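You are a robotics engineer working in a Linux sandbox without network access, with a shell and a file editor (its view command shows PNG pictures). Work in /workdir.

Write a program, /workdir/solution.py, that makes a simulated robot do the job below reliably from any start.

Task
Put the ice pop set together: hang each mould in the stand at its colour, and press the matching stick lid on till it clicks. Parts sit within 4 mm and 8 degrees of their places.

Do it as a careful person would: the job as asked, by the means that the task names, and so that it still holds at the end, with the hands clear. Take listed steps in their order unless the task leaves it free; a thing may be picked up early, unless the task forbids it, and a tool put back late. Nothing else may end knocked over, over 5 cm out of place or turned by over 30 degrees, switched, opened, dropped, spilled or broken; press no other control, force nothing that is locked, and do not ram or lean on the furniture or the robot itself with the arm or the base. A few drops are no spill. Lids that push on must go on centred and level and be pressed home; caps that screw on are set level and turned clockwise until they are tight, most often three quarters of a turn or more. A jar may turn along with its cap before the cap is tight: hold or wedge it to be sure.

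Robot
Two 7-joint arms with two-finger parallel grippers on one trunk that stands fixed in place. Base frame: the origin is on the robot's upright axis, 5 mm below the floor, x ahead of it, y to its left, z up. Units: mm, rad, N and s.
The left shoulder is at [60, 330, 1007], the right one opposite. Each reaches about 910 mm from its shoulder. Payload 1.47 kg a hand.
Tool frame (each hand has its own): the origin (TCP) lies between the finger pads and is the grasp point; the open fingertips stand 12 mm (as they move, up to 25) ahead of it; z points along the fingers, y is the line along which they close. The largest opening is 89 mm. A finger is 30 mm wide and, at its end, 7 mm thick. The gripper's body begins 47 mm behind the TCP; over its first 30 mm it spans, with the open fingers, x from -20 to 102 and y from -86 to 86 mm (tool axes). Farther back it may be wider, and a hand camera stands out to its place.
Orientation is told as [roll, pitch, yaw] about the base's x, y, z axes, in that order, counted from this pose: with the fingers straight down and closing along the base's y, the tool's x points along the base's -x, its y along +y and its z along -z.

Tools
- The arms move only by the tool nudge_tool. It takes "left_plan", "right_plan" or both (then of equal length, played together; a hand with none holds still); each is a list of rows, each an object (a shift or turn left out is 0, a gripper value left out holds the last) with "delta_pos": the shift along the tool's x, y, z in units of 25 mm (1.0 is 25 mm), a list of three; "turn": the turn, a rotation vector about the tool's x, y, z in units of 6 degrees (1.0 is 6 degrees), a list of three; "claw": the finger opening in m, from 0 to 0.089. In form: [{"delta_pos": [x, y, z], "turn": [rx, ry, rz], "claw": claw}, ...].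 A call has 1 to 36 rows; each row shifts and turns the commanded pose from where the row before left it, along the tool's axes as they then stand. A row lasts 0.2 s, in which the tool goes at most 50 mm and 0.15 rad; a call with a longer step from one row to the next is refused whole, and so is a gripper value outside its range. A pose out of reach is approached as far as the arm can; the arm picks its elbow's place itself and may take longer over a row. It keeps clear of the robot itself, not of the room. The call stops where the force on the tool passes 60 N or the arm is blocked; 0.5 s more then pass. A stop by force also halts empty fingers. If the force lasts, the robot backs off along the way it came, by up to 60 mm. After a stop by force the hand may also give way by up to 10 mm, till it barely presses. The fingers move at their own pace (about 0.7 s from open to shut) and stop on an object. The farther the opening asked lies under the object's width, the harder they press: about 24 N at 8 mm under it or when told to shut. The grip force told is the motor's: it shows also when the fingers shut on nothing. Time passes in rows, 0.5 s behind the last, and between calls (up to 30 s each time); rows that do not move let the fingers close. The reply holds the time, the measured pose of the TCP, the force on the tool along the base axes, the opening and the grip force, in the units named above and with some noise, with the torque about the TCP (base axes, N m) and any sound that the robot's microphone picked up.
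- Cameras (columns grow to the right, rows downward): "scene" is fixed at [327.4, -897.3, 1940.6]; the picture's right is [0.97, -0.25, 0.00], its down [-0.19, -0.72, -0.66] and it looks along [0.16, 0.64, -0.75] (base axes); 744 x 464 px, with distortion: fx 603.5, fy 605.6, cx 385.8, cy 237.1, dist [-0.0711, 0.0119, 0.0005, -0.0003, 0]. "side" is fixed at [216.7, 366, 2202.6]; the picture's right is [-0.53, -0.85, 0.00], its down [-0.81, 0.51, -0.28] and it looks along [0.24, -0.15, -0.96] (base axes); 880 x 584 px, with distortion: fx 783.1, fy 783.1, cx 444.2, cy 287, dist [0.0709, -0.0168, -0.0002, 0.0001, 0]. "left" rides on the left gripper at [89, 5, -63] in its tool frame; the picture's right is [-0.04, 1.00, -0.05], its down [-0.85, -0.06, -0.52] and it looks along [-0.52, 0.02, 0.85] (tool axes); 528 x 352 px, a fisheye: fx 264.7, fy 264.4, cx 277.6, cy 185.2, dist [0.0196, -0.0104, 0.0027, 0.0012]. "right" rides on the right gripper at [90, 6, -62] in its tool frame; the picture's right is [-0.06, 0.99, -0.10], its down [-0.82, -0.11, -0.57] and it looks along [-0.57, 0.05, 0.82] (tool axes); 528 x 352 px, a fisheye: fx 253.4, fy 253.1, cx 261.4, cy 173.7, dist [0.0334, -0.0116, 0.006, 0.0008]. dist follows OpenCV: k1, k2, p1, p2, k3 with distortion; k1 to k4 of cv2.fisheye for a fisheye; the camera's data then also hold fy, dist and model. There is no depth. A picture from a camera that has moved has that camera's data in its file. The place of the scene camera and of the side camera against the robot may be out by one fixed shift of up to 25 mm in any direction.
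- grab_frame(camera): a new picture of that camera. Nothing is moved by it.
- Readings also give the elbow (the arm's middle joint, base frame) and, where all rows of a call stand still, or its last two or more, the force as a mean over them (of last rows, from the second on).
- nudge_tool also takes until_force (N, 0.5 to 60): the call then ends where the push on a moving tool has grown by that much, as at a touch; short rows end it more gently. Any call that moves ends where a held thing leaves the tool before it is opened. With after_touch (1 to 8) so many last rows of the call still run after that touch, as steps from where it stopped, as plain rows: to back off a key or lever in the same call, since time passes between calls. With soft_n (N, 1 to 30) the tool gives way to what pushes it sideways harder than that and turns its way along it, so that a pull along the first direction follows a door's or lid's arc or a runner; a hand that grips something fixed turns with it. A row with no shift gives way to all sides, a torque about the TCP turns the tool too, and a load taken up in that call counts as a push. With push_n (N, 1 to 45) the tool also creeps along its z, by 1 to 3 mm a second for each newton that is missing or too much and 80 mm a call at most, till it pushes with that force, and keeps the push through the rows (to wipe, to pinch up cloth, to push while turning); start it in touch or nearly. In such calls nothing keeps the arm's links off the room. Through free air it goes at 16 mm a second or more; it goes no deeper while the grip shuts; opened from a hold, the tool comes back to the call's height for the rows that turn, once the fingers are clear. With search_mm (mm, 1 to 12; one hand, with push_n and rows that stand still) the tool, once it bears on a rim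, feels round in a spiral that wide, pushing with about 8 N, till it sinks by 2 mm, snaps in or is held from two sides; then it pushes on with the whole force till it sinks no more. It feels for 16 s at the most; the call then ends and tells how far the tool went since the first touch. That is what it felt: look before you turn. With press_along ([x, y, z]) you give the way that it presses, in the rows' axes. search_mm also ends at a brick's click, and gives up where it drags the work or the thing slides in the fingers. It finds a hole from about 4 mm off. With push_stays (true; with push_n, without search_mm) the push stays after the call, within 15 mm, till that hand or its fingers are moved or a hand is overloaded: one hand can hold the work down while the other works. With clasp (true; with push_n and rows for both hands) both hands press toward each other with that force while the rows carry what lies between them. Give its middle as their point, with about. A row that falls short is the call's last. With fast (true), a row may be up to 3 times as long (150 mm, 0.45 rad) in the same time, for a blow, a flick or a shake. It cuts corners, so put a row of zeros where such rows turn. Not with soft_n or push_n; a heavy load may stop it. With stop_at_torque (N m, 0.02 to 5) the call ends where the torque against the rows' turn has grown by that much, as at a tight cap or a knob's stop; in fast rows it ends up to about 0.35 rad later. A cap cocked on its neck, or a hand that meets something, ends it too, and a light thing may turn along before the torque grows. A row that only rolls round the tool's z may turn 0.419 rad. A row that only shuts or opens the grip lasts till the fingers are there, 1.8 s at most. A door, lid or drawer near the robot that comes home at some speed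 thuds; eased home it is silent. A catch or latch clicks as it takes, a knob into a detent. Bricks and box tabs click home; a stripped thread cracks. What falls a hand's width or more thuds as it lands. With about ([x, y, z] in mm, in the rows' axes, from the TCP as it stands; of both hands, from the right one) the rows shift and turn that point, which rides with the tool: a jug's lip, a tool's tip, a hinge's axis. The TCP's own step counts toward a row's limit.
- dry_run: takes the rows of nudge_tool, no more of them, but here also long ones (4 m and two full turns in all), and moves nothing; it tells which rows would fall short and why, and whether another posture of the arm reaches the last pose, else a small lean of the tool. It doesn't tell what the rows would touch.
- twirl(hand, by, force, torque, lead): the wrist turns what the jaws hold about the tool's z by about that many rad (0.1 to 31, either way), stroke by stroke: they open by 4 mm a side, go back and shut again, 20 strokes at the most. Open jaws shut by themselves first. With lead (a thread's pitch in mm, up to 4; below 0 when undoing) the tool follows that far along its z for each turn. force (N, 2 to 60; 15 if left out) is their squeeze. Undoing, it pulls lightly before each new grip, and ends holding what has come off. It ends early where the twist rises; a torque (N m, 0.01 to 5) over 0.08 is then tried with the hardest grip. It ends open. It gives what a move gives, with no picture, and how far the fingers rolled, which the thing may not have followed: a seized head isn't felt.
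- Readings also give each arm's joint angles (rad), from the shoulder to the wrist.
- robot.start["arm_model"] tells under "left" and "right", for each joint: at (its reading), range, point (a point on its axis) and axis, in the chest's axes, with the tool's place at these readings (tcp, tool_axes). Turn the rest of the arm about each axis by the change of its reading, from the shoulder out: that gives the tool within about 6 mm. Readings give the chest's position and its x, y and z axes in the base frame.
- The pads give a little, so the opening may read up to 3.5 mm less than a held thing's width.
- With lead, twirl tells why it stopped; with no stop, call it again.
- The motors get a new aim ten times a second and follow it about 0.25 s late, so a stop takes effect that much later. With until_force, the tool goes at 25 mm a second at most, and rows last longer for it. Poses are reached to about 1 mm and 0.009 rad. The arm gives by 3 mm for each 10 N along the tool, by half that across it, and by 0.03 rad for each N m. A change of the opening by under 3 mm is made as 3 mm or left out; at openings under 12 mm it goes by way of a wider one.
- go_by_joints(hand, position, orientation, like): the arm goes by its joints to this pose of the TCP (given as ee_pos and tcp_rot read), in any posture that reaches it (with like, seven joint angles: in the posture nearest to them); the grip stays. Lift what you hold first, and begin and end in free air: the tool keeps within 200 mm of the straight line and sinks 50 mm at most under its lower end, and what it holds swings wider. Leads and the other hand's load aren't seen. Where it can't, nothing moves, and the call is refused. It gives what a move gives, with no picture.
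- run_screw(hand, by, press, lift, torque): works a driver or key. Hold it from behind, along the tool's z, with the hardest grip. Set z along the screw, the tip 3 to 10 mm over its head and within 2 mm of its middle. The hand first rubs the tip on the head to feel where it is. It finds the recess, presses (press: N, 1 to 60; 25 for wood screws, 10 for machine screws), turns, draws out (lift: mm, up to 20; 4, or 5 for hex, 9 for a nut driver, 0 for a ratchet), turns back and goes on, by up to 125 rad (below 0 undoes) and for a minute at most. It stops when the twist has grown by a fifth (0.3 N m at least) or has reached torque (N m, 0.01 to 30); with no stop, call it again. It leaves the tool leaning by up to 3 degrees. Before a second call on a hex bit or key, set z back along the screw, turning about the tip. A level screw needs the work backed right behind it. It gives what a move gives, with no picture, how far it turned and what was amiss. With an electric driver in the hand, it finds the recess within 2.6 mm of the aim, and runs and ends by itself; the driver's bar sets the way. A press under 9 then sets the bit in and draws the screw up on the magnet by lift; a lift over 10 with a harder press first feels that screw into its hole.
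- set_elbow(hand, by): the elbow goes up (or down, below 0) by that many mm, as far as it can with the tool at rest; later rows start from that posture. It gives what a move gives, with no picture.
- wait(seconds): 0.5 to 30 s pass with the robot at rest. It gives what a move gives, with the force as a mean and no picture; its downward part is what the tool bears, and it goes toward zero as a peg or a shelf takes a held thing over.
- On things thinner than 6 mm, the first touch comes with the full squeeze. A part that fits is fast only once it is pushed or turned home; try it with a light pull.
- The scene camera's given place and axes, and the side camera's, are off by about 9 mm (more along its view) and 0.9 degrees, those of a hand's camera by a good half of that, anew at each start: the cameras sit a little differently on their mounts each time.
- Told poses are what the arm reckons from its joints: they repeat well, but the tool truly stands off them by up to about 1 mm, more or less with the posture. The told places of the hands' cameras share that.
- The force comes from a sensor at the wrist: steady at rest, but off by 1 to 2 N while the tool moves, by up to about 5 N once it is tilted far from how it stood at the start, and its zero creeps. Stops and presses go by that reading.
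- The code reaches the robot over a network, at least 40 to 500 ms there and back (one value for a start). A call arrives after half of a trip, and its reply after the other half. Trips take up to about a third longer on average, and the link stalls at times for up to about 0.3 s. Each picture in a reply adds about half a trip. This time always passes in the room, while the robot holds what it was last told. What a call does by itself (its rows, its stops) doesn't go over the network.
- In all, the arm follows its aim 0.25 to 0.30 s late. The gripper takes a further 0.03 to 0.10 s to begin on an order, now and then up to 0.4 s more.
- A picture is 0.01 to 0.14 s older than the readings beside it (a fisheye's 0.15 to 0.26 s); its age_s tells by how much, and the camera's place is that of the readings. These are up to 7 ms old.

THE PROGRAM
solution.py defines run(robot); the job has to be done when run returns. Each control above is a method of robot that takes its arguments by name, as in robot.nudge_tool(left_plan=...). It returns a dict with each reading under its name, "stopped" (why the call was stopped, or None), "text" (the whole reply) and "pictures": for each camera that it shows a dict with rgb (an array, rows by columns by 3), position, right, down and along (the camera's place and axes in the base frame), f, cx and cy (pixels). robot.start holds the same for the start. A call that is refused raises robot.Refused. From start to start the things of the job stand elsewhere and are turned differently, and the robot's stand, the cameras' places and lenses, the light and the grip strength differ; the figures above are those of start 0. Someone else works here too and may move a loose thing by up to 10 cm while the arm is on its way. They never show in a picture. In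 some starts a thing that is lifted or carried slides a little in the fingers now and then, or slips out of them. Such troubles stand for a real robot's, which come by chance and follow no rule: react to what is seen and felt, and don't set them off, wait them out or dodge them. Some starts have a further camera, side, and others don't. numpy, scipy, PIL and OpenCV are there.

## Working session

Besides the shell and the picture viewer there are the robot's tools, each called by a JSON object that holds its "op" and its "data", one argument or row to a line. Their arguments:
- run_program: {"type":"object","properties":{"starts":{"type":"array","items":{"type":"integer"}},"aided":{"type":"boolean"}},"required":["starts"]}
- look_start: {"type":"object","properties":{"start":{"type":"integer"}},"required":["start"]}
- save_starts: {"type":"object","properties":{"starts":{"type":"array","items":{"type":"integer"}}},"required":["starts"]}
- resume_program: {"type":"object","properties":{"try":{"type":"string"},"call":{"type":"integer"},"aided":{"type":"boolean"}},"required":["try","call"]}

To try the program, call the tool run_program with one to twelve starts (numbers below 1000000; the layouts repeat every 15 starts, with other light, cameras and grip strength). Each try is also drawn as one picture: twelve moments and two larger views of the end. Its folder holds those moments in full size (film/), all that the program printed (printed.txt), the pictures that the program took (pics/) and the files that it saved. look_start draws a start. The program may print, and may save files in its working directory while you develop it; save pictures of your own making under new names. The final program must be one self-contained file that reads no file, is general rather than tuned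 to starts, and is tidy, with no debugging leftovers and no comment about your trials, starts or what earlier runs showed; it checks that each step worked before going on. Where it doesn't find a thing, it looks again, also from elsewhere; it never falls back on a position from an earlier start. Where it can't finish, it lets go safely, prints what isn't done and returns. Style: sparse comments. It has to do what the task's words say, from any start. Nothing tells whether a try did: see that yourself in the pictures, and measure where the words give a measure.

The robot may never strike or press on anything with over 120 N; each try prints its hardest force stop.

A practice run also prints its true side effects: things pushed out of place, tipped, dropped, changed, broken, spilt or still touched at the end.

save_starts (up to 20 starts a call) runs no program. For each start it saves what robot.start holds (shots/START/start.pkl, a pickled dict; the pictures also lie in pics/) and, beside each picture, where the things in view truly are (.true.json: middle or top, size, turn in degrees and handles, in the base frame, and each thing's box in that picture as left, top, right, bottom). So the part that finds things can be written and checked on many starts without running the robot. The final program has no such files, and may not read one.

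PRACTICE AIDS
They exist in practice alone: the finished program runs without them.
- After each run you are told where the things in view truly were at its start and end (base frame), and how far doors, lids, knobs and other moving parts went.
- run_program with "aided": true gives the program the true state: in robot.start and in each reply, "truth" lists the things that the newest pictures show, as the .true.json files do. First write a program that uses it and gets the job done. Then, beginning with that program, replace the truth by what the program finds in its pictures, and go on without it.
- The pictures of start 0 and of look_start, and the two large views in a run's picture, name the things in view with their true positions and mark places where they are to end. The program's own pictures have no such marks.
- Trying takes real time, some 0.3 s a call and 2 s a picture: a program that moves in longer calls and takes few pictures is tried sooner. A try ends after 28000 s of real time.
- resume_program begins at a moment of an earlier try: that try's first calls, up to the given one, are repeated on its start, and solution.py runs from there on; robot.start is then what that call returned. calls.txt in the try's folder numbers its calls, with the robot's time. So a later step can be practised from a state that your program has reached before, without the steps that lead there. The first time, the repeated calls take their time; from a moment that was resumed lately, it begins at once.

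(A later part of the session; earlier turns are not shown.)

View /workdir/runs/010_start108/film.png

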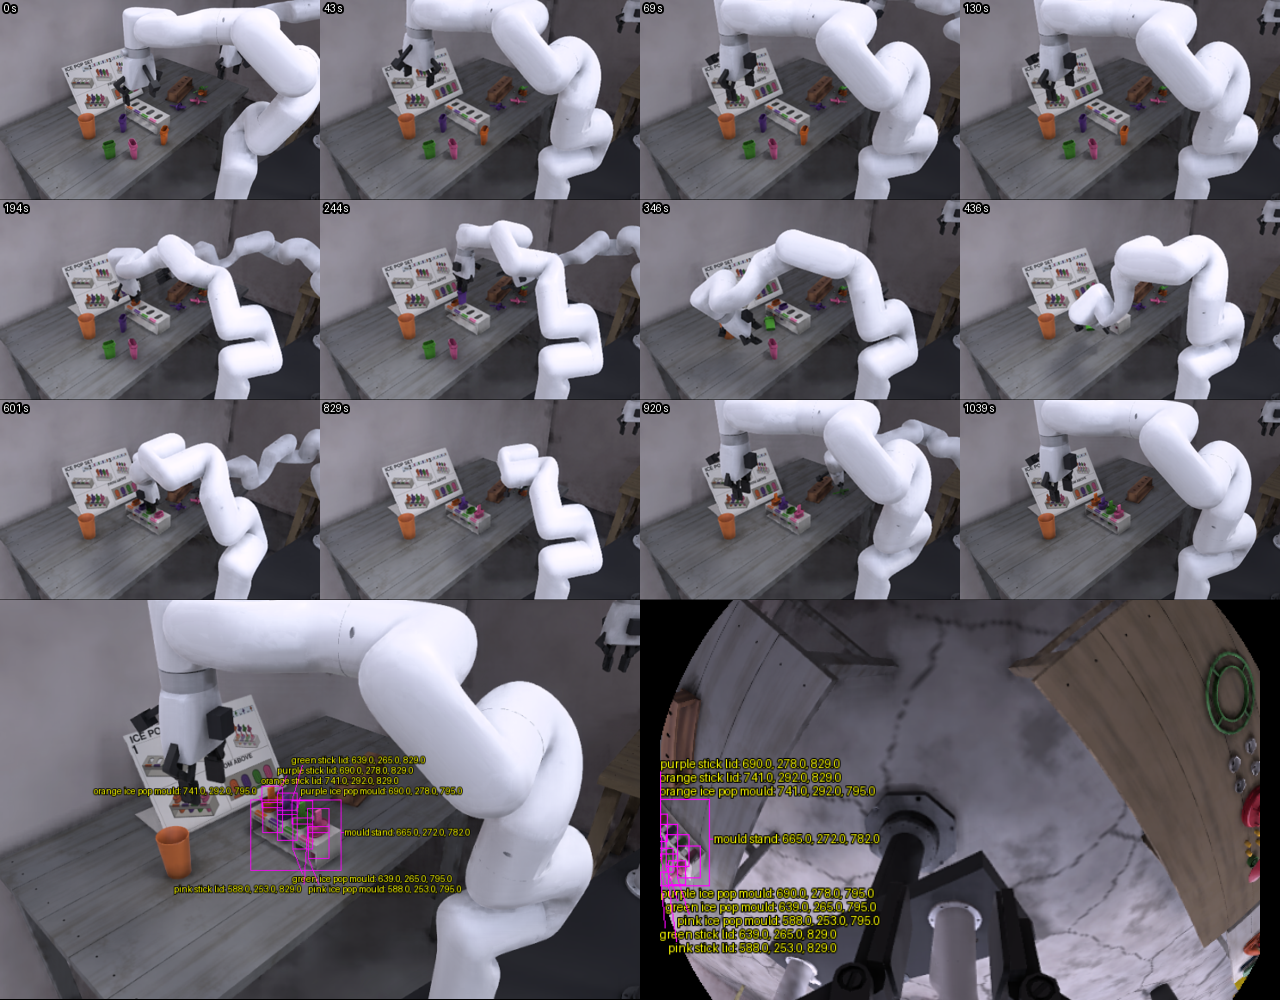

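{"op": "run_program", "data": {
  "starts": [112,113,114,115,116,117,118,119],
  "aided": true
}}

```text
start 112: the program ran to its end; ended at 659 s after 389 calls; force stops 0; side effects: none; picture: runs/011_start112/film.png
truly, at the start (base frame, mm): mould stand middle [725.0, 39.0, 786.0], turned 160.0 degrees; orange ice pop mould middle [616.0, 317.0, 791.0], turned -92.0 degrees; purple ice pop mould middle [531.0, 322.0, 791.0], turned 171.0 degrees; green ice pop mould middle [762.0, 261.0, 791.0], turned -110.0 degrees; pink ice pop mould middle [645.0, 415.0, 791.0], turned -161.0 degrees; orange stick lid middle [711.0, -238.0, 770.0], turned 98.0 degrees; purple stick lid middle [648.0, -142.0, 815.0], turned 84.0 degrees; green stick lid middle [682.0, -347.0, 761.0], turned 51.0 degrees; pink stick lid middle [638.0, -84.0, 815.0], turned 84.0 degrees
truly, at the end (base frame, mm): mould stand middle [727.0, 38.0, 786.0], turned 161.0 degrees; orange ice pop mould middle [811.0, 10.0, 799.0], turned -19.0 degrees; purple ice pop mould middle [754.0, 28.0, 799.0], turned 161.0 degrees; green ice pop mould middle [700.0, 48.0, 799.0], turned 161.0 degrees; pink ice pop mould middle [645.0, 68.0, 799.0], turned 160.0 degrees; orange stick lid middle [811.0, 10.0, 838.0], turned 161.0 degrees; purple stick lid middle [754.0, 28.0, 838.0], turned 161.0 degrees; green stick lid middle [700.0, 48.0, 838.0], turned 162.0 degrees; pink stick lid middle [645.0, 68.0, 838.0], turned 161.0 degrees
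All moulds hang in the stand with their lids on.

start 113: the program ran to its end; ended at 3409 s after 2443 calls; force stops 0; side effects: none; picture: runs/011_start113/film.png
truly, at the start (base frame, mm): mould stand middle [816.0, 187.0, 768.0], turned -79.0 degrees; orange ice pop mould middle [556.0, 591.0, 773.0], turned -28.0 degrees; purple ice pop mould middle [607.0, 393.0, 773.0], turned -98.0 degrees; green ice pop mould middle [661.0, 281.0, 773.0], turned 32.0 degrees; pink ice pop mould middle [701.0, 195.0, 773.0], turned 110.0 degrees; orange stick lid middle [698.0, -43.0, 797.0], turned 119.0 degrees; purple stick lid middle [598.0, 48.0, 753.0], turned 127.0 degrees; green stick lid middle [714.0, -214.0, 745.0], turned -126.0 degrees; pink stick lid middle [671.0, 6.0, 797.0], turned 125.0 degrees; returnable bottle middle [707.0, 538.0, 869.0], turned 161.0 degrees; wooden lid rest middle [684.0, -19.0, 763.0], turned -61.0 degrees
truly, at the end (base frame, mm): mould stand middle [855.0, 168.0, 768.0], turned -75.0 degrees; orange ice pop mould middle [832.0, 251.0, 782.0], turned -75.0 degrees; purple ice pop mould middle [847.0, 195.0, 782.0], turned -75.0 degrees; green ice pop mould middle [863.0, 142.0, 782.0], turned 105.0 degrees; pink ice pop mould middle [879.0, 86.0, 782.0], turned 105.0 degrees; orange stick lid middle [832.0, 251.0, 819.0], turned 106.0 degrees; purple stick lid middle [847.0, 195.0, 819.0], turned -74.0 degrees; green stick lid middle [863.0, 142.0, 819.0], turned -74.0 degrees; pink stick lid middle [675.0, 413.0, 752.0], turned -156.0 degrees; returnable bottle middle [707.0, 538.0, 869.0], turned 161.0 degrees
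Setback: the pink lid did not go into its place.
Setback: the pink lid did not go into its place.
Setback: the green lid did not go into its place.
Setback: the green lid did not go into its place.
Setback: the orange lid did not go into its place.
Setback: the pink lid did not go into its place.
Setback: the pink lid did not go into its place.
Setback: the green lid did not go into its place.
Setback: the green lid did not go into its place.
Setback: the pink lid did not go into its place.
Setback: the pink lid did not go into its place.
Not done: pink lid.

start 114: the program ran to its end; ended at 602 s after 346 calls; force stops 0; side effects: none; picture: runs/011_start114/film.png
truly, at the start (base frame, mm): mould stand middle [698.0, -13.0, 775.0], turned 33.0 degrees; orange ice pop mould middle [765.0, 333.0, 780.0], turned 171.0 degrees; purple ice pop mould middle [647.0, 322.0, 780.0], turned -46.0 degrees; green ice pop mould middle [714.0, 171.0, 780.0], turned -20.0 degrees; pink ice pop mould middle [736.0, 271.0, 780.0], turned -84.0 degrees; orange stick lid middle [633.0, -330.0, 802.0], turned 109.0 degrees; purple stick lid middle [633.0, -225.0, 802.0], turned 90.0 degrees; green stick lid middle [619.0, -456.0, 754.0], turned 31.0 degrees; pink stick lid middle [633.0, -278.0, 802.0], turned 87.0 degrees; milk caramel jar middle [508.0, -346.0, 800.0], turned -108.0 degrees
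truly, at the end (base frame, mm): mould stand middle [700.0, -14.0, 775.0], turned 31.0 degrees; orange ice pop mould middle [633.0, -55.0, 788.0], turned -148.0 degrees; purple ice pop mould middle [678.0, -27.0, 788.0], turned -149.0 degrees; green ice pop mould middle [723.0, -1.0, 788.0], turned -149.0 degrees; pink ice pop mould middle [768.0, 28.0, 788.0], turned -149.0 degrees; orange stick lid middle [633.0, -55.0, 822.0], turned 31.0 degrees; purple stick lid middle [678.0, -27.0, 822.0], turned 31.0 degrees; green stick lid middle [723.0, -1.0, 822.0], turned -148.0 degrees; pink stick lid middle [768.0, 28.0, 822.0], turned 31.0 degrees; milk caramel jar middle [508.0, -346.0, 800.0], turned -108.0 degrees
All moulds hang in the stand with their lids on.

start 115: the program ran to its end; ended at 592 s after 383 calls; force stops 0; side effects: none; picture: runs/011_start115/film.png
truly, at the start (base frame, mm): mould stand middle [751.0, -187.0, 769.0], turned 71.0 degrees; orange ice pop mould middle [609.0, 154.0, 774.0], turned -112.0 degrees; purple ice pop mould middle [659.0, 67.0, 774.0], turned 172.0 degrees; green ice pop mould middle [788.0, 67.0, 774.0], turned -178.0 degrees; pink ice pop mould middle [723.0, 229.0, 774.0], turned 43.0 degrees; orange stick lid middle [581.0, -142.0, 796.0], turned -68.0 degrees; purple stick lid middle [584.0, -196.0, 796.0], turned 92.0 degrees; green stick lid middle [589.0, -392.0, 746.0], turned 111.0 degrees; pink stick lid middle [587.0, -250.0, 796.0], turned 101.0 degrees; wooden lid rest middle [585.0, -223.0, 764.0], turned -87.0 degrees
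truly, at the end (base frame, mm): mould stand middle [754.0, -186.0, 769.0], turned 71.0 degrees; orange ice pop mould middle [726.0, -263.0, 782.0], turned -109.0 degrees; purple ice pop mould middle [745.0, -212.0, 782.0], turned 71.0 degrees; green ice pop mould middle [764.0, -160.0, 782.0], turned -109.0 degrees; pink ice pop mould middle [781.0, -110.0, 782.0], turned 71.0 degrees; orange stick lid middle [726.0, -263.0, 817.0], turned -109.0 degrees; purple stick lid middle [745.0, -212.0, 817.0], turned 71.0 degrees; green stick lid middle [764.0, -160.0, 817.0], turned -110.0 degrees; pink stick lid middle [781.0, -110.0, 817.0], turned 71.0 degrees; milk caramel jar middle [514.0, -571.0, 792.0], turned 158.0 degrees
All moulds hang in the stand with their lids on.

start 116: the program ran to its end; ended at 676 s after 400 calls; force stops 0; side effects: none; picture: runs/011_start116/film.png
truly, at the start (base frame, mm): mould stand middle [779.0, 52.0, 784.0], turned 6.0 degrees; orange ice pop mould middle [687.0, 382.0, 789.0], turned -162.0 degrees; purple ice pop mould middle [753.0, 258.0, 789.0], turned -147.0 degrees; green ice pop mould middle [589.0, 304.0, 789.0], turned 131.0 degrees; pink ice pop mould middle [600.0, 102.0, 789.0], turned -14.0 degrees; orange stick lid middle [614.0, -105.0, 813.0], turned 115.0 degrees; purple stick lid middle [632.0, -220.0, 813.0], turned 99.0 degrees; green stick lid middle [696.0, -266.0, 767.0], turned 6.0 degrees; pink stick lid middle [623.0, -163.0, 813.0], turned 126.0 degrees; pepper seedling middle [772.0, -464.0, 807.0], turned 66.0 degrees
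truly, at the end (base frame, mm): mould stand middle [780.0, 52.0, 784.0], turned 7.0 degrees; orange ice pop mould middle [694.0, 42.0, 797.0], turned -173.0 degrees; purple ice pop mould middle [752.0, 49.0, 797.0], turned -173.0 degrees; green ice pop mould middle [810.0, 55.0, 797.0], turned -174.0 degrees; pink ice pop mould middle [867.0, 61.0, 797.0], turned 8.0 degrees; orange stick lid middle [694.0, 42.0, 836.0], turned 7.0 degrees; purple stick lid middle [752.0, 49.0, 836.0], turned 7.0 degrees; green stick lid middle [810.0, 55.0, 836.0], turned -175.0 degrees; pink stick lid middle [867.0, 61.0, 836.0], turned -173.0 degrees
All moulds hang in the stand with their lids on.

start 117: the program ran to its end; ended at 818 s after 511 calls; force stops 0; side effects: none; picture: runs/011_start117/film.png
truly, at the start (base frame, mm): mould stand middle [763.0, 223.0, 774.0], turned -170.0 degrees; orange ice pop mould middle [613.0, 536.0, 779.0], turned -147.0 degrees; purple ice pop mould middle [558.0, 447.0, 779.0], turned -85.0 degrees; green ice pop mould middle [712.0, 439.0, 779.0], turned -135.0 degrees; pink ice pop mould middle [550.0, 173.0, 779.0], turned 176.0 degrees; orange stick lid middle [714.0, -144.0, 804.0], turned 98.0 degrees; purple stick lid middle [748.0, 42.0, 749.0], turned -32.0 degrees; green stick lid middle [716.0, -203.0, 804.0], turned 93.0 degrees; pink stick lid middle [711.0, -85.0, 804.0], turned 101.0 degrees; returnable bottle middle [457.0, 666.0, 873.0], turned -22.0 degrees
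truly, at the end (base frame, mm): mould stand middle [771.0, 215.0, 774.0], turned -170.0 degrees; orange ice pop mould middle [858.0, 232.0, 788.0], turned 10.0 degrees; purple ice pop mould middle [800.0, 221.0, 788.0], turned -168.0 degrees; green ice pop mould middle [760.0, 335.0, 750.0], turned -157.0 degrees; pink ice pop mould middle [682.0, 200.0, 788.0], turned -169.0 degrees; orange stick lid middle [858.0, 232.0, 827.0], turned -170.0 degrees; purple stick lid middle [800.0, 221.0, 827.0], turned -170.0 degrees; green stick lid middle [716.0, -203.0, 804.0], turned 93.0 degrees; pink stick lid middle [682.0, 200.0, 827.0], turned 11.0 degrees; returnable bottle middle [457.0, 667.0, 873.0], turned -26.0 degrees
solution.py:786: RuntimeWarning: overflow encountered in scalar multiply
  near = sorted(near, key=lambda v: norm(v.eye - spot) + 20 * v.nearness(part.colour)[v.index(v.project(spot))])[:6]
Setback: the orange mould slipped out of the left hand.
Setback: the left hand cannot get to where it is needed.
Setback: the left hand cannot get to where it is needed.
Setback: the green mould slipped out of the left hand.
Setback: the fingers met something on their way to the green mould.
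Setback: the fingers met something on their way to the green mould.
Setback: the fingers met something on their way to the green mould.
Setback: the fingers met something on their way to the green mould.
Setback: the fingers met something on their way to the green mould.
Not done: green mould, green lid.

start 118: the program ran to its end; ended at 602 s after 399 calls; force stops 0; side effects: none; picture: runs/011_start118/film.png
truly, at the start (base frame, mm): mould stand middle [691.0, -149.0, 773.0], turned -110.0 degrees; orange ice pop mould middle [595.0, 151.0, 778.0], turned -129.0 degrees; purple ice pop mould middle [838.0, -1.0, 778.0], turned 10.0 degrees; green ice pop mould middle [756.0, 266.0, 778.0], turned -139.0 degrees; pink ice pop mould middle [730.0, 364.0, 778.0], turned -6.0 degrees; orange stick lid middle [552.0, -154.0, 801.0], turned 99.0 degrees; purple stick lid middle [558.0, -100.0, 801.0], turned 101.0 degrees; green stick lid middle [508.0, -353.0, 750.0], turned 153.0 degrees; pink stick lid middle [546.0, -209.0, 801.0], turned -96.0 degrees; wooden lid rest middle [549.0, -182.0, 768.0], turned -96.0 degrees
truly, at the end (base frame, mm): mould stand middle [693.0, -147.0, 773.0], turned -110.0 degrees; orange ice pop mould middle [722.0, -70.0, 786.0], turned -110.0 degrees; purple ice pop mould middle [702.0, -121.0, 786.0], turned 69.0 degrees; green ice pop mould middle [683.0, -173.0, 786.0], turned -110.0 degrees; pink ice pop mould middle [664.0, -225.0, 786.0], turned -110.0 degrees; orange stick lid middle [722.0, -70.0, 822.0], turned 70.0 degrees; purple stick lid middle [702.0, -121.0, 822.0], turned 70.0 degrees; green stick lid middle [683.0, -173.0, 822.0], turned -110.0 degrees; pink stick lid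 middle [664.0, -225.0, 822.0], turned -110.0 degrees
All moulds hang in the stand with their lids on.

start 119: the program ran to its end; ended at 1472 s after 1062 calls; force stops 0; side effects: none; picture: runs/011_start119/film.png
truly, at the start (base frame, mm): mould stand middle [768.0, 155.0, 776.0], turned 101.0 degrees; orange ice pop mould middle [690.0, 339.0, 781.0], turned -57.0 degrees; purple ice pop mould middle [549.0, 342.0, 781.0], turned 14.0 degrees; green ice pop mould middle [577.0, 241.0, 781.0], turned -12.0 degrees; pink ice pop mould middle [767.0, 419.0, 781.0], turned -75.0 degrees; orange stick lid middle [581.0, -148.0, 755.0], turned -137.0 degrees; purple stick lid middle [631.0, 54.0, 755.0], turned -17.0 degrees; green stick lid middle [601.0, -241.0, 755.0], turned -137.0 degrees; pink stick lid middle [687.0, -90.0, 802.0], turned 93.0 degrees; wooden lid rest middle [689.0, -116.0, 771.0], turned -87.0 degrees
truly, at the end (base frame, mm): mould stand middle [780.0, 148.0, 776.0], turned 104.0 degrees; orange ice pop mould middle [798.0, 73.0, 788.0], turned -77.0 degrees; purple ice pop mould middle [785.0, 122.0, 788.0], turned 104.0 degrees; green ice pop mould middle [774.0, 172.0, 788.0], turned -77.0 degrees; pink ice pop mould middle [761.0, 223.0, 788.0], turned -77.0 degrees; orange stick lid middle [798.0, 73.0, 822.0], turned 103.0 degrees; purple stick lid middle [785.0, 122.0, 822.0], turned 103.0 degrees; green stick lid middle [774.0, 172.0, 822.0], turned 103.0 degrees; pink stick lid middle [761.0, 223.0, 822.0], turned 104.0 degrees
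Setback: the orange lid did not go into its place.
Setback: the orange lid did not go into its place.
Setback: the orange lid did not go into its place.
All moulds hang in the stand with their lids on.
```

```bash
cd /workdir && cat src/10_geom.py src/20_kin.py src/30_shapes.py
```

```text
"""Puts the ice pop set together: moulds into the stand, then stick lids onto the moulds."""
import itertools
from contextlib import suppress
from functools import cache

import cv2
import numpy as np
from scipy import ndimage
from scipy.linalg import block_diag
from scipy.spatial.distance import cdist
from scipy.spatial.transform import Rotation, Slerp

HANDS = ("left", "right")
OTHER = {"left": "right", "right": "left"}
SIDE = {"left": 1, "right": -1}
COLOURS = ("orange", "purple", "green", "pink")
EX, EY, UP = np.eye(3)
TOOL_DOWN = np.diag([-1.0, 1.0, -1.0])


class Trouble(Exception):
    """A step did not work out and has to be planned anew."""


class Stuck(Trouble):
    """An arm cannot go where it is sent."""


# ---------------------------------------------------------------- geometry

def norm(v):
    return np.sqrt(dot(v, v))


def dot(a, b):
    return np.einsum("...i,...i->...", a, b)


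def unit(v):
    v = np.asarray(v, float)
    return v / np.maximum(norm(v), 1e-9)[..., None]


def rot(vector):
    return Rotation.from_rotvec(vector).as_matrix()


def rotvec(matrix):
    return Rotation.from_matrix(matrix).as_rotvec()


def frame(axes=np.eye(3), origin=(0, 0, 0)):
    axes, origin = np.asarray(axes, float), np.asarray(origin, float)
    pose = np.zeros(np.broadcast_shapes(axes.shape[:-2], origin.shape[:-1]) + (4, 4))
    pose[..., :3, :3], pose[..., :3, 3], pose[..., 3, 3] = axes, origin, 1
    return pose


def inverse(pose):
    return np.linalg.inv(pose)


def apply(pose, points):
    return points @ np.swapaxes(pose[..., :3, :3], -1, -2) + pose[..., None, :3, 3]


def shifted(pose, by):
    return frame(pose[..., :3, :3], pose[..., :3, 3] + by)


def backed(tool, by):
    return shifted(tool, -by * tool[..., :3, 2])


def gap(a, b):
    """Distance and angle between two poses."""
    return norm(a[:3, 3] - b[:3, 3]), norm(rotvec(a[:3, :3].T @ b[:3, :3]))


def swing(a, b):
    """The shortest rotation that takes direction a to direction b."""
    axis = np.cross(a, b)
    return rot(unit(axis) * np.arctan2(norm(axis), dot(a, b))[..., None])


def upright(pose):
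    return frame(swing(pose[:3, 2], UP) @ pose[:3, :3], pose[:3, 3])


def either_way(pose):
    """The two poses in which a part looks the same."""
    return pose, pose * [-1, -1, 1, 1]


def leaning(azimuth, lean):
    """Tool axes with the camera side toward azimuth and the fingers leaning that way."""
    out = np.array([np.cos(azimuth), np.sin(azimuth), 0])
    z, x = out * np.sin(lean) - UP * np.cos(lean), out * np.cos(lean) + UP * np.sin(lean)
    return np.stack([x, np.cross(z, x), z], 1)


def straight(a, b):
    """Poses along the line from a to the place of b."""
    way = b[:3, 3] - a[:3, 3]
    return shifted(a, np.linspace(0 * way, way, 2 + int(norm(way) / 20)))


def apart(centres, radii, spheres):
    """The least gap between each set of spheres and some others."""
    gaps = (cdist(centres.reshape(-1, 3), spheres[:, :3]) - spheres[:, 3]).min(1)
    return (gaps.reshape(len(centres), -1) - radii).min(1)


def screened(points, spheres, eye):
    """Which points are hidden from the eye by spheres."""
    along = unit(points - eye) @ (spheres[:, :3] - eye).T
    hit = norm(spheres[:, :3] - eye) ** 2 - along ** 2 < spheres[:, 3] ** 2
    return (hit & (along > 0) & (along < norm(points - eye)[:, None] + spheres[:, 3])).any(1)


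def grid(*axes):
    return np.stack(np.meshgrid(*axes, indexing="ij"), -1).reshape(-1, len(axes)).astype(float)


def ramp(x, start, end):
    return np.clip((x - start) / (end - start), 0, 1)


# ---------------------------------------------------------------- kinematics

class Arm:
    """Forward and inverse kinematics of one arm, from the robot's own arm model."""

    def __init__(self, start, hand):
        model = start["arm_model"][hand]
        chest = np.array(start["chest position"], float)
        self.points, self.axes = np.array(model["point"]) + chest, unit(model["axis"])
        self.tool = frame(np.array(model["tool_axes"]).T, model["tcp"] + chest)
        links = self.links(-np.array([model["at"]]))[:, 0]
        self.points = np.array([apply(link, p[None])[0] for link, p in zip(links, self.points)])
        self.axes = np.round([link[:3, :3] @ a for link, a in zip(links, self.axes)])
        self.tool = links[-1] @ self.tool
        self.tool[:3, :3] = np.round(self.tool[:3, :3])
        self.shoulder = self.points[0]

    def links(self, joints):
        pose, out = frame(), []
        for point, axis, angle in zip(self.points, self.axes, joints.T):
            turn = rot(angle[:, None] * axis)
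            pose = pose @ frame(turn, point - turn @ point)
            out.append(pose)
        return np.array(out)

    def forward(self, joints):
        """Tool poses, and spheres (centres, radii) that cover the arm behind the hand."""
        links = self.links(joints)
        elbow, wrist = (apply(links[i], self.points[i][None]) for i in (3, 5))
        bend = apply(links[3], np.array([[self.points[5][0], *self.points[3][1:]]]) + 70 * UP)
        centres = [self.shoulder + (elbow - self.shoulder) * t for t in (0.4, 0.7, 1)]
        centres += [bend + (wrist - bend) * t for t in np.linspace(0, 1, 6)]
        radii = np.array([75, 75, 80, 60, 55, 60, 75, 80, 80.0])
        return links[-1] @ self.tool, np.concatenate(centres, 1), radii

    def solve(self, poses):
        """Joint angles with the elbow up, and a cost of each posture (inf: out of reach)."""
        upper, fore = self.points[3] - self.shoulder, self.points[5] - self.points[3]
        offset, _, length = abs(self.tool[:3, 3] - self.points[5])
        a, b = norm(upper), norm(fore)
        x, y, z, tcp = (poses[:, None, :3, i] for i in range(4))
        flange = tcp - length * z - self.shoulder
        ahead = unit(flange - z * dot(flange, z)[..., None])
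        spin = np.tile(np.radians([0, 4, -4, 10, -10, 18, -18, 28, -28, 42, -42, 60, -60, 85, -85]), 2)
        branch = np.repeat([1, -1], len(spin) // 2)
        u = ahead * np.cos(spin)[:, None] + np.cross(z, ahead) * np.sin(spin)[:, None]
        reach = norm(flange - offset * u)
        line = (flange - offset * u) / reach[..., None]
        d = np.clip(reach, 150, a + b - 1)
        at_shoulder = np.arccos((a * a + d * d - b * b) / (2 * a * d)) + np.arctan2(upper[0], upper[2])
        at_wrist = np.arccos((b * b + d * d - a * a) / (2 * b * d)) - np.arctan2(fore[0], fore[2])
        along, across = dot(line, z), dot(line, u)
        ratio = np.cos(at_wrist) / np.hypot(along, across)
        q6 = np.arctan2(across, along) + branch * np.arccos(np.clip(ratio, -1, 1))
        forearm = np.cos(q6)[..., None] * z + np.sin(q6)[..., None] * u
        hinge, pitch = unit(np.cross(line, forearm)), np.cross(u, z)
        q5 = np.arctan2(dot(np.cross(hinge, pitch), forearm), dot(hinge, pitch))
        q7 = np.arctan2(-dot(u, y), dot(u, x))
        swivel = np.arccos(np.clip(dot(hinge, unit(np.cross(UP, line))), -1, 1))
        cost = (0.6 * swivel ** 2 + 0.1 * q5 ** 2 + 0.02 * q7 ** 2 + ramp(abs(q7), 2.1, 2.7)
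                + 1.5 * ramp(reach, a + b - 55, a + b - 5) ** 2 + 0.5 * ramp(q6, 0.3, -0.5))
        excess = np.max([ratio - 1, (reach - a - b + 5) / 100, (270 - reach) / 100, swivel - 1.0, abs(q5) - 1.9,
                         abs(q7) - 2.7, -0.7 - q6, q6 - 2.6], 0)
        best = np.arange(len(poses)), (cost + (excess > 0) * (100 + 20 * excess)).argmin(1)
        line, hinge, lift = line[best], hinge[best], at_shoulder[best][:, None]
        humerus = line * np.cos(lift) - np.cross(hinge, line) * np.sin(lift)
        level = unit(np.cross(UP, humerus))
        sign = np.where(dot(level, hinge) < 0, -1, 1)
        level *= sign[:, None]
        q1, q2 = np.arctan2(-level[:, 0], level[:, 1]), sign * np.arccos(np.clip(humerus[:, 2], -1, 1))
        q3 = np.arctan2(dot(np.cross(level, hinge), humerus), dot(level, hinge))
        joints = np.stack([q1, q2, q3, (at_shoulder + at_wrist)[best], q5[best], q6[best], q7[best]], 1)
        return joints * self.axes.sum(1), np.where(excess[best] > 0, np.inf, cost[best])


# ---------------------------------------------------------------- shapes
# Sizes are nominal; the size of the set at hand is measured as one common factor.

RIM, COLLAR, COLLAR_TOP = 86.25, 68.3, 71.3
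STICK, PLUG, TRAY, HANDLE, IN_REST = 59.0, 7.1, 7.6, 47.2, 73.0
PLATE = np.array([123.5, 46.35, 76.2])
SLOTS = 56.55 * np.array([-1.5, -0.5, 0.5, 1.5])
HOLE, LABEL, LABEL_Y = (14.1, 26.15), (20.35, 5.15), -39.3


def oval(half, z, corners=7):
    """Outline of an oval with straight sides along y, anticlockwise."""
    t = np.linspace(0, np.pi, 2 * corners - 1)
    end = np.c_[half[0] * np.cos(t), half[1] - half[0] + half[0] * np.sin(t)]
    return np.c_[np.r_[end, -end], np.full(2 * len(t), z)]


def rectangle(half, z):
    return np.array([[1, -1, 1], [1, 1, 1], [-1, 1, 1], [-1, -1, 1]]) * [half[0], half[1], z]


class Solid:
    """A box, or an oval that tapers, between two heights."""

    def __init__(self, low, high, half, top=None, at=(0, 0)):
        self.low, self.high, self.round, self.at = low, high, top is not None, np.array([*at, 0.0])
        self.half, self.top = np.array(half, float), np.array(top if self.round else half, float)
        outline = oval if self.round else rectangle
        self.corners = np.r_[outline(self.half, low), outline(self.top, high)] + self.at
        self.wire = np.r_[self.corners, self.skin(40)]

    def distance(self, points):
        z = points[..., 2]
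        half = self.half + (self.top - self.half) * ramp(z, self.low, self.high)[..., None]
        radius = half[..., 0] * self.round
        q = abs(points[..., :2] - self.at[:2]) - half + radius[..., None]
        side = norm(np.maximum(q, 0)) + np.minimum(np.maximum(q[..., 0], q[..., 1]), 0) - radius
        end = np.maximum(self.low - z, z - self.high)
        return np.hypot(np.maximum(side, 0), np.maximum(end, 0)) + np.minimum(np.maximum(side, end), 0)

    def hides(self, points, eye):
        x, y = self.top + 0.5 - np.array([0, 0.15 * self.top[0] * self.round])
        bounds = np.array([[-x, -y, self.low], [x, y, self.high]]) + self.at
        crossings = (bounds[:, None] - eye) / (points - eye + 1e-9)
        enters, leaves = crossings.min(0).max(1), crossings.max(0).min(1)
        return (enters < leaves) & (enters < 0.998) & (leaves > 0)

    def skin(self, spacing):
        low, high = np.split(self.corners, 2)
        rings = np.linspace(low, high, 2 + int((self.high - self.low) / spacing))
        return np.concatenate([along_outline(ring, spacing)[0] for ring in rings])


def along_outline(corners, spacing, measure=None):
    """Evenly spaced points and their tangents on a closed polygon, and where on its sides they lie."""
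    measure = corners if measure is None else measure
    lengths = norm(np.roll(measure, -1, 0) - measure) + 1e-9
    ends = np.cumsum(lengths)
    count = max(4, int(ends[-1] / spacing))
    at = (np.arange(count) + 0.5) * ends[-1] / count
    side = np.searchsorted(ends, at)
    t = (1 - (ends[side] - at) / lengths[side])[:, None]
    step = np.roll(corners, -1, 0)[side] - corners[side]
    return corners[side] + step * t, unit(step), measure[side] * (1 - t) + np.roll(measure, -1, 0)[side] * t


class Shape:
    def __init__(self, spacing, *solids):
        self.solids = solids
        self.skin = np.concatenate([solid.skin(spacing) for solid in solids])
        self.middle = np.array([0, 0, (self.skin[:, 2].min() + self.skin[:, 2].max()) / 2])
        self.radius = norm(self.skin - self.middle).max()
        self.marks = self.skin[:1]
        while len(self.marks) < 64:
            self.marks = np.r_[self.marks, [self.skin[cdist(self.skin, self.marks).min(1).argmax()]]]
        self.heart = self.marks.mean(0) * UP

    def distance(self, points):
        return np.min([solid.distance(points) for solid in self.solids], 0)


SHAPES = {
    "mould": Shape(11, Solid(0.7, RIM, (10.85, 23.1), (13.8, 26.1)),
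                   Solid(COLLAR, COLLAR_TOP, (17.45, 29.75), (17.45, 29.75))),
    "lid": Shape(8, Solid(-STICK, -PLUG, (1.6, 6.5), (1.6, 6.5)), Solid(-PLUG, 0, (8.9, 20.8), (12.4, 25)),
                 Solid(0, TRAY, (16.2, 28.2), (18.2, 30.5)), Solid(2, HANDLE, (3.8, 11.5), (3.8, 11.5))),
    "stand": Shape(15, Solid(72, PLATE[2], PLATE[:2]), Solid(0, 4, PLATE[:2]),
                   Solid(52, 72, (PLATE[0], 2), at=(0, 2 - PLATE[1])),
                   *(Solid(4, 72, (2, PLATE[1]), at=(s * (PLATE[0] - 2), 0)) for s in (1, -1))),
    "rest": Shape(15, Solid(0, 8, (118.2, 46.4)), Solid(57.5, 65.7, (118.2, 31)),
                  *(Solid(8, 57.5, (5, 31), at=(s * 113.2, 0)) for s in (1, -1))),
}


def tip_ahead(opening):
    """How far the fingertips stand ahead of the TCP."""
    return np.sqrt(55 ** 2 - (opening / 2 - 9) ** 2) - 30


def hand_spheres(opening):
    """Spheres (x, y, z, radius) that fill the hand, in tool axes."""
    y, tip = opening / 2, tip_ahead(opening)
    link = np.arcsin((y - 9) / 55) + 0.42
    knee = np.array([0, 35 + 50 * np.sin(link), 50 * np.cos(link) - 91, 8])
    outer = np.array([0, y + 26, tip - 61, 9])
    finger = np.r_[grid([-11.5, -4, 4, 11.5], [y + 3.5], tip - np.array([3.5, 10, 17, 25, 33]), [3.5]),
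                   grid([-14, 14], [y + 1, y + 6], [tip - 1], [1]),
                   grid([-4, 4], [y + 7], tip - np.array([15, 25, 35]), [6.5]),
                   grid([-7, 7], [y + 11], [tip - 46], [9]),
                   [[0, y + 18, tip - 53, 9], outer, knee]]
    body = np.r_[grid([0], [-30, 0, 30], [-68], [22]), grid([-14, 14], [-44, -15, 15, 44], [-55], [8]),
                 grid([0], [-22, 22], [-95], [30]), grid([0], [-12, 12], [-130], [36]),
                 grid([0], [0], [-165, -205, -245], [44]), grid([-46], [-8, 8], [-90, -110], [14]),
                 [[0, -42, -165, 14], [92, 5, -82, 23], [70, 3, -102, 9], [50, 2, -116, 9]]]
    return np.r_[finger, finger * [1, -1, 1, 1], body]


class Thing:
    """A part of the set, the stand or the rest, with its pose as last seen.

    base: its height above the table where it is known to stand level.
    share: how much of its outline in sight lay on edges; match: the same, but low where little was in sight."""

    def __init__(self, kind, colour, pose=None):
        self.kind, self.colour, self.pose = kind, colour, pose
        self.shape = SHAPES[kind]
        self.base = 0 if kind in ("stand", "rest") else None
        self.match = self.share = 0.0
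        self.order = COLOURS

    def at(self, pose):
        twin = Thing(self.kind, self.colour, pose)
        twin.order = self.order
        return twin

    def __str__(self):
        return self.kind if self.kind in ("stand", "rest") else f"{self.colour} {self.kind}"
```

```bash
cd /workdir && grep -n -m1 '>>> Setback' runs/011_start119/log.txt; awk 'NR<=11' runs/011_start119/log.txt | cut -c1-200; N=$(grep -n -m1 '>>> Setback' runs/011_start119/log.txt | cut -d: -f1); sed -n "$((N-45)),$((N+3))p" runs/011_start119/log.txt | cut -c1-260
```

```text
82:[356 p81 t523] >>> Setback: the orange lid did not go into its place.
[3 p0 t7] swing left
[4 p0 t11] swing right
[64 p18 t124] survey scale 226.0 table 739.8 [741.0, 811.0] [-1.3  2.  -0.4 -0.2  0.   0.1] [-2.1 -2.1  4.5  0.1  0.3 -0.2]
[64 p18 t124]      stand [768.6 155.7 774.6] tilt 0 m0.98 err[ 0.6  0.7 -1.4 -0.1  0.1]
[64 p18 t124]      rest [ 689.2 -116.6  770.4] tilt 0 m0.97 err[ 0.2 -0.6 -0.6  0.2  0. ]
[64 p18 t124]      orange mould [690.1 339.9 779.7] tilt 0 m0.97 err[ 0.1  0.9 -1.3 -0.7  0. ]
[64 p18 t124]      purple mould [547.5 342.8 779.3] tilt 0 m0.96 err[-1.5  0.8 -1.7 -0.1  0. ]
[64 p18 t124]      green mould [576.1 240.8 780. ] tilt 0 m0.95 err[-0.9 -0.2 -1.  -0.4  0. ]
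[64 p18 t124]      pink mould [766.1 419.7 779.3] tilt 0 m0.96 err[-0.9  0.7 -1.7  0.6  0. ]
[64 p18 t124]      orange lid [ 581.2 -149.4  754.2] tilt 77 m0.85 err[ 0.2 -1.4 -0.8 -0.5 -0.5]
[64 p18 t124]      purple lid [630.9  53.8 753.7] tilt 78 m0.94 err[-0.1 -0.2 -1.3 -0.  -0.4]
[142 p40 t241] inspect 2 True  [(0.64, 157), (0.83, 282)] [ 0.3  0.3  0.5 -0.   0.   0.1] err[-0.4  0.8 -0.9  0.2 -0.6]
[142 p40 t241] confirm stand True 0.99 [-0.6  0.1 -0.1  0.  -0.   0. ] err[ 0.6  0.  -1.4  0.2  0. ]
[145 p40 t249] hang True [-0.5 -0.3  0.  -0.3  0.2 -0.1] [-0.3  0.6  0.4]
[149 p42 t252] seated green mould True 0.95 [ 0.1 -0.1 -0.4  0.5  0.2 -0.6]
[157 p44 t263] locate pink mould [766.9 419.3 779.6] tilt 0 m0.92 err[-0.1  0.3 -1.4  0.2  0. ]
[157 p44 t263] ROUTE pink mould 0.6 [('left', 'F20', 'goal')]
[160 p45 t267] confirm pink mould True 0.98 [ 1.2 -0.  -0.   0.  -0.   0.4] err[-0.4  1.5 -1.4  0.6  0. ]
[163 p45 t272] closed 24.3 [0.1 0.6 0. ]
[165 p46 t274] inspect 1 True  [(0.75, 158)] [-0.1  0.  -0.   0.   0.1  0.1] err[ 0.3  1.1 -1.2  0.7 -0.9]
[171 p48 t282] inspect 2 True  [(0.57, 157), (0.83, 281)] [ 0.2  0.2  0.2 -0.1  0.   0. ] err[ 0.   1.3 -1.1  0.4 -1. ]
[171 p48 t282] confirm stand True 0.99 [-0.  -0.2  0.1  0.  -0.  -0. ] err[ 0.8  1.  -1.3  0.2  0. ]
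[174 p48 t290] hang True [-0.  -0.2  0.4  0.   0.   0.2] [-0.1  0.8  0.5]
[178 p50 t293] seated pink mould True 0.98 [-0.2 -0.   0.  -0.2 -0.1 -0.5]
[186 p52 t304] locate orange lid [ 581.9 -148.3  754.1] tilt 77 m0.86 err[ 0.9 -0.3 -0.9 -0.  -0.7]
[186 p52 t304] ROUTE orange lid 7.7 [('right', 'T-70', 'air'), ('left', 'F-40', 'goal')]
[189 p53 t313] confirm orange lid True 0.94 [-0.4 -0.2 -1.9 -0.1  0.2  0.1] err[-0.3 -1.8 -1.   0.1 -0.5]
[192 p53 t319] closed 53.1 [ 0.  -0.7  0.2]
[194 p54 t321] inspect 1 True  [(0.81, 116)] [ 0.  -0.   0.  -0.3  0.  -0.2] err[-1.3 -1.  -1.1  3.3 -0.5]
[200 p56 t330] inspect 2 True  [(0.54, 168), (0.59, 116)] [ 0.1 -0.1  0.1  0.1  0.3 -0.1] err[ 0.9 -0.2 -1.3 11.3  0. ]
[203 p56 t335] closed 7.5 [-2.4 -0.5  1.1]
[208 p57 t343] inspect 1 True  [(0.83, 123)] [ 0.1 -0.1  0.3 -0.  -0.1 -0. ] err[ 0.8 -0.3 -1.7  9.9  0.3]
[214 p59 t354] inspect 2 True  [(0.77, 123), (0.74, 280)] [ 0.1 -0.1  0.7 -0.1 -0.1 -0. ] err[ 0.4  2.4 -2.5  0.2  0.2]
[214 p59 t354] confirm stand True 0.96 [ 0.5  0.6 -0.2 -0.   0.  -0.1] err[ 0.1  1.4 -1.5  0.1  0. ]
[218 p61 t359] inspect 2 True  [(0.51, 123), (0.47, 322)] [ 0.3 -0.1 -0.2  0.  -0.2 -0.1] err[ 0.5  2.1 -1.9 -0.   0.5]
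[218 p61 t359] confirm stand True 0.85 [ 0.5 -0.6 -0.1  0.   0.  -0.1] err[ 0.7  2.1 -1.5  0.1  0. ]
[239 p61 t384] STOP stopped in row 2 (left hand): the arm was blocked; the commanded pose is now the measured one
[239 p61 t384] press False 1.1:0/1 1.1:2/1 1.0:5/2 1.0:6/2 1.0:8/3 1.2:10/4 1.2:12/3 1.1:14/4 1.1:16/3 1.0:18/4 1.0:19/3 0.9:21/2 0.8:23/3 0.7:24/3 0.7:26/2 0.6:28/4 0.4:29/3 0.2:31/4 -0.4:33/3 0.4:3/2
[251 p65 t398] inspect 2 True  [(0.79, 122), (0.74, 280)] [0.2 0.7 1.2 1.9 0.2 0.1] err[ 0.3  2.5 -1.9  1.  -0.3]
[251 p65 t398] confirm stand True 0.93 [-0.7 -0.5 -0.  -0.   0.   0.3] err[ 0.2  1.5 -1.6  0.3  0. ]
[255 p67 t403] inspect 2 True  [(0.51, 122), (0.44, 321)] [-0.2  0.1 -0.3  0.2  0.  -0. ] err[ 0.3  2.3 -2.4  0.4 -0.6]
[255 p67 t403] confirm stand True 0.85 [ 0.2 -0.4 -0.   0.  -0.  -0.1] err[ 0.6  1.7 -1.6  0.2  0. ]
[276 p67 t428] STOP stopped in row 2 (left hand): the arm was blocked; the commanded pose is now the measured one
[276 p67 t428] press False 1.5:0/1 1.4:2/1 1.4:4/2 1.3:6/4 1.3:8/3 1.3:10/2 1.2:12/3 1.2:14/4 1.2:16/3 1.1:18/4 1.0:19/3 1.0:21/4 0.9:23/3 0.8:25/4 0.7:25/4 0.6:27/2 0.6:29/2 0.5:32/4 0.5:33/3 1.4:3/2
[288 p71 t442] inspect 2 True  [(0.81, 122), (0.74, 282)] [-0.   0.1  0.2  0.1 -0.1 -0.1] err[ 0.2  2.5 -2.3  0.2 -0.7]
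[288 p71 t442] confirm stand True 0.94 [-0.9 -0.  -0.   0.   0.   0.1] err[-0.2  1.8 -1.6  0.4  0. ]
[292 p73 t446] inspect 2 True  [(0.49, 122), (0.47, 323)] [ 0.  -0.1 -0.3  0.1  0.  -0. ] err[ 0.5  2.8 -2.4  0.7  0.1]
[292 p73 t446] confirm stand True 0.85 [ 0.6 -0.6  0.  -0.   0.   0.1] err[ 0.3  2.5 -1.6  0.5  0. ]
[313 p73 t471] STOP stopped in row 2 (left hand): the arm was blocked; the commanded pose is now the measured one
[313 p73 t471] press False 1.2:0/1 1.1:2/1 1.1:4/1 1.0:6/1 1.0:8/2 1.0:10/3 0.9:12/2 0.9:14/3 0.8:16/2 0.8:18/3 0.7:19/2 0.7:20/3 0.8:22/4 0.7:24/3 0.6:26/4 0.5:28/3 0.4:30/5 0.4:31/4 0.4:33/3 1.3:3/2
[325 p77 t485] inspect 2 True  [(0.78, 122), (0.75, 283)] [-0.1  0.2  0.3  0.1 -0.  -0.1] err[ 0.2  2.7 -1.3  0.4 -0.7]
[325 p77 t485] confirm stand True 0.92 [-1.1 -0.2  0.  -0.   0.   0.1] err[ 0.7  1.5 -1.6 -0.4  0. ]
[329 p79 t490] inspect 2 True  [(0.54, 122), (0.35, 323)] [-0.  -0.1 -0.2  0.1 -0.1 -0. ] err[ 0.2  2.8 -2.2  0.4  0. ]
[329 p79 t490] confirm stand True 0.81 [ 0.4 -0.7  0.1 -0.  -0.   0.1] err[ 1.3  2.  -1.5 -0.4  0. ]
[350 p79 t515] STOP stopped in row 2 (left hand): the arm was blocked; the commanded pose is now the measured one
[350 p79 t515] press False 1.2:0/1 1.1:2/1 1.1:4/1 1.0:6/2 1.0:8/2 0.9:10/3 0.9:12/2 0.8:13/2 0.8:15/3 0.7:18/4 0.7:19/3 0.7:21/2 0.6:23/2 0.5:25/4 0.4:27/4 0.4:29/5 0.4:30/3 0.4:32/2 0.3:34/3 1.2:3/3
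[356 p81 t523] >>> Setback: the orange lid did not go into its place.
[356 p81 t523] ROUTE orange lid 12.2 [('left', 'F-42', 'air'), ('right', 'T90', 'air'), ('left', 'F-30', 'goal')]
[362 p83 t538] inspect 2 True  [(0.86, 122), (0.79, 157)] [ 0.1 -0.   0.1  0.2  0.4  0.2] err[ 0.  -0.6 -0.4 49.8 -0.5]
[365 p83 t544] closed 54.3 [-0.2 -1.   0.8]
```

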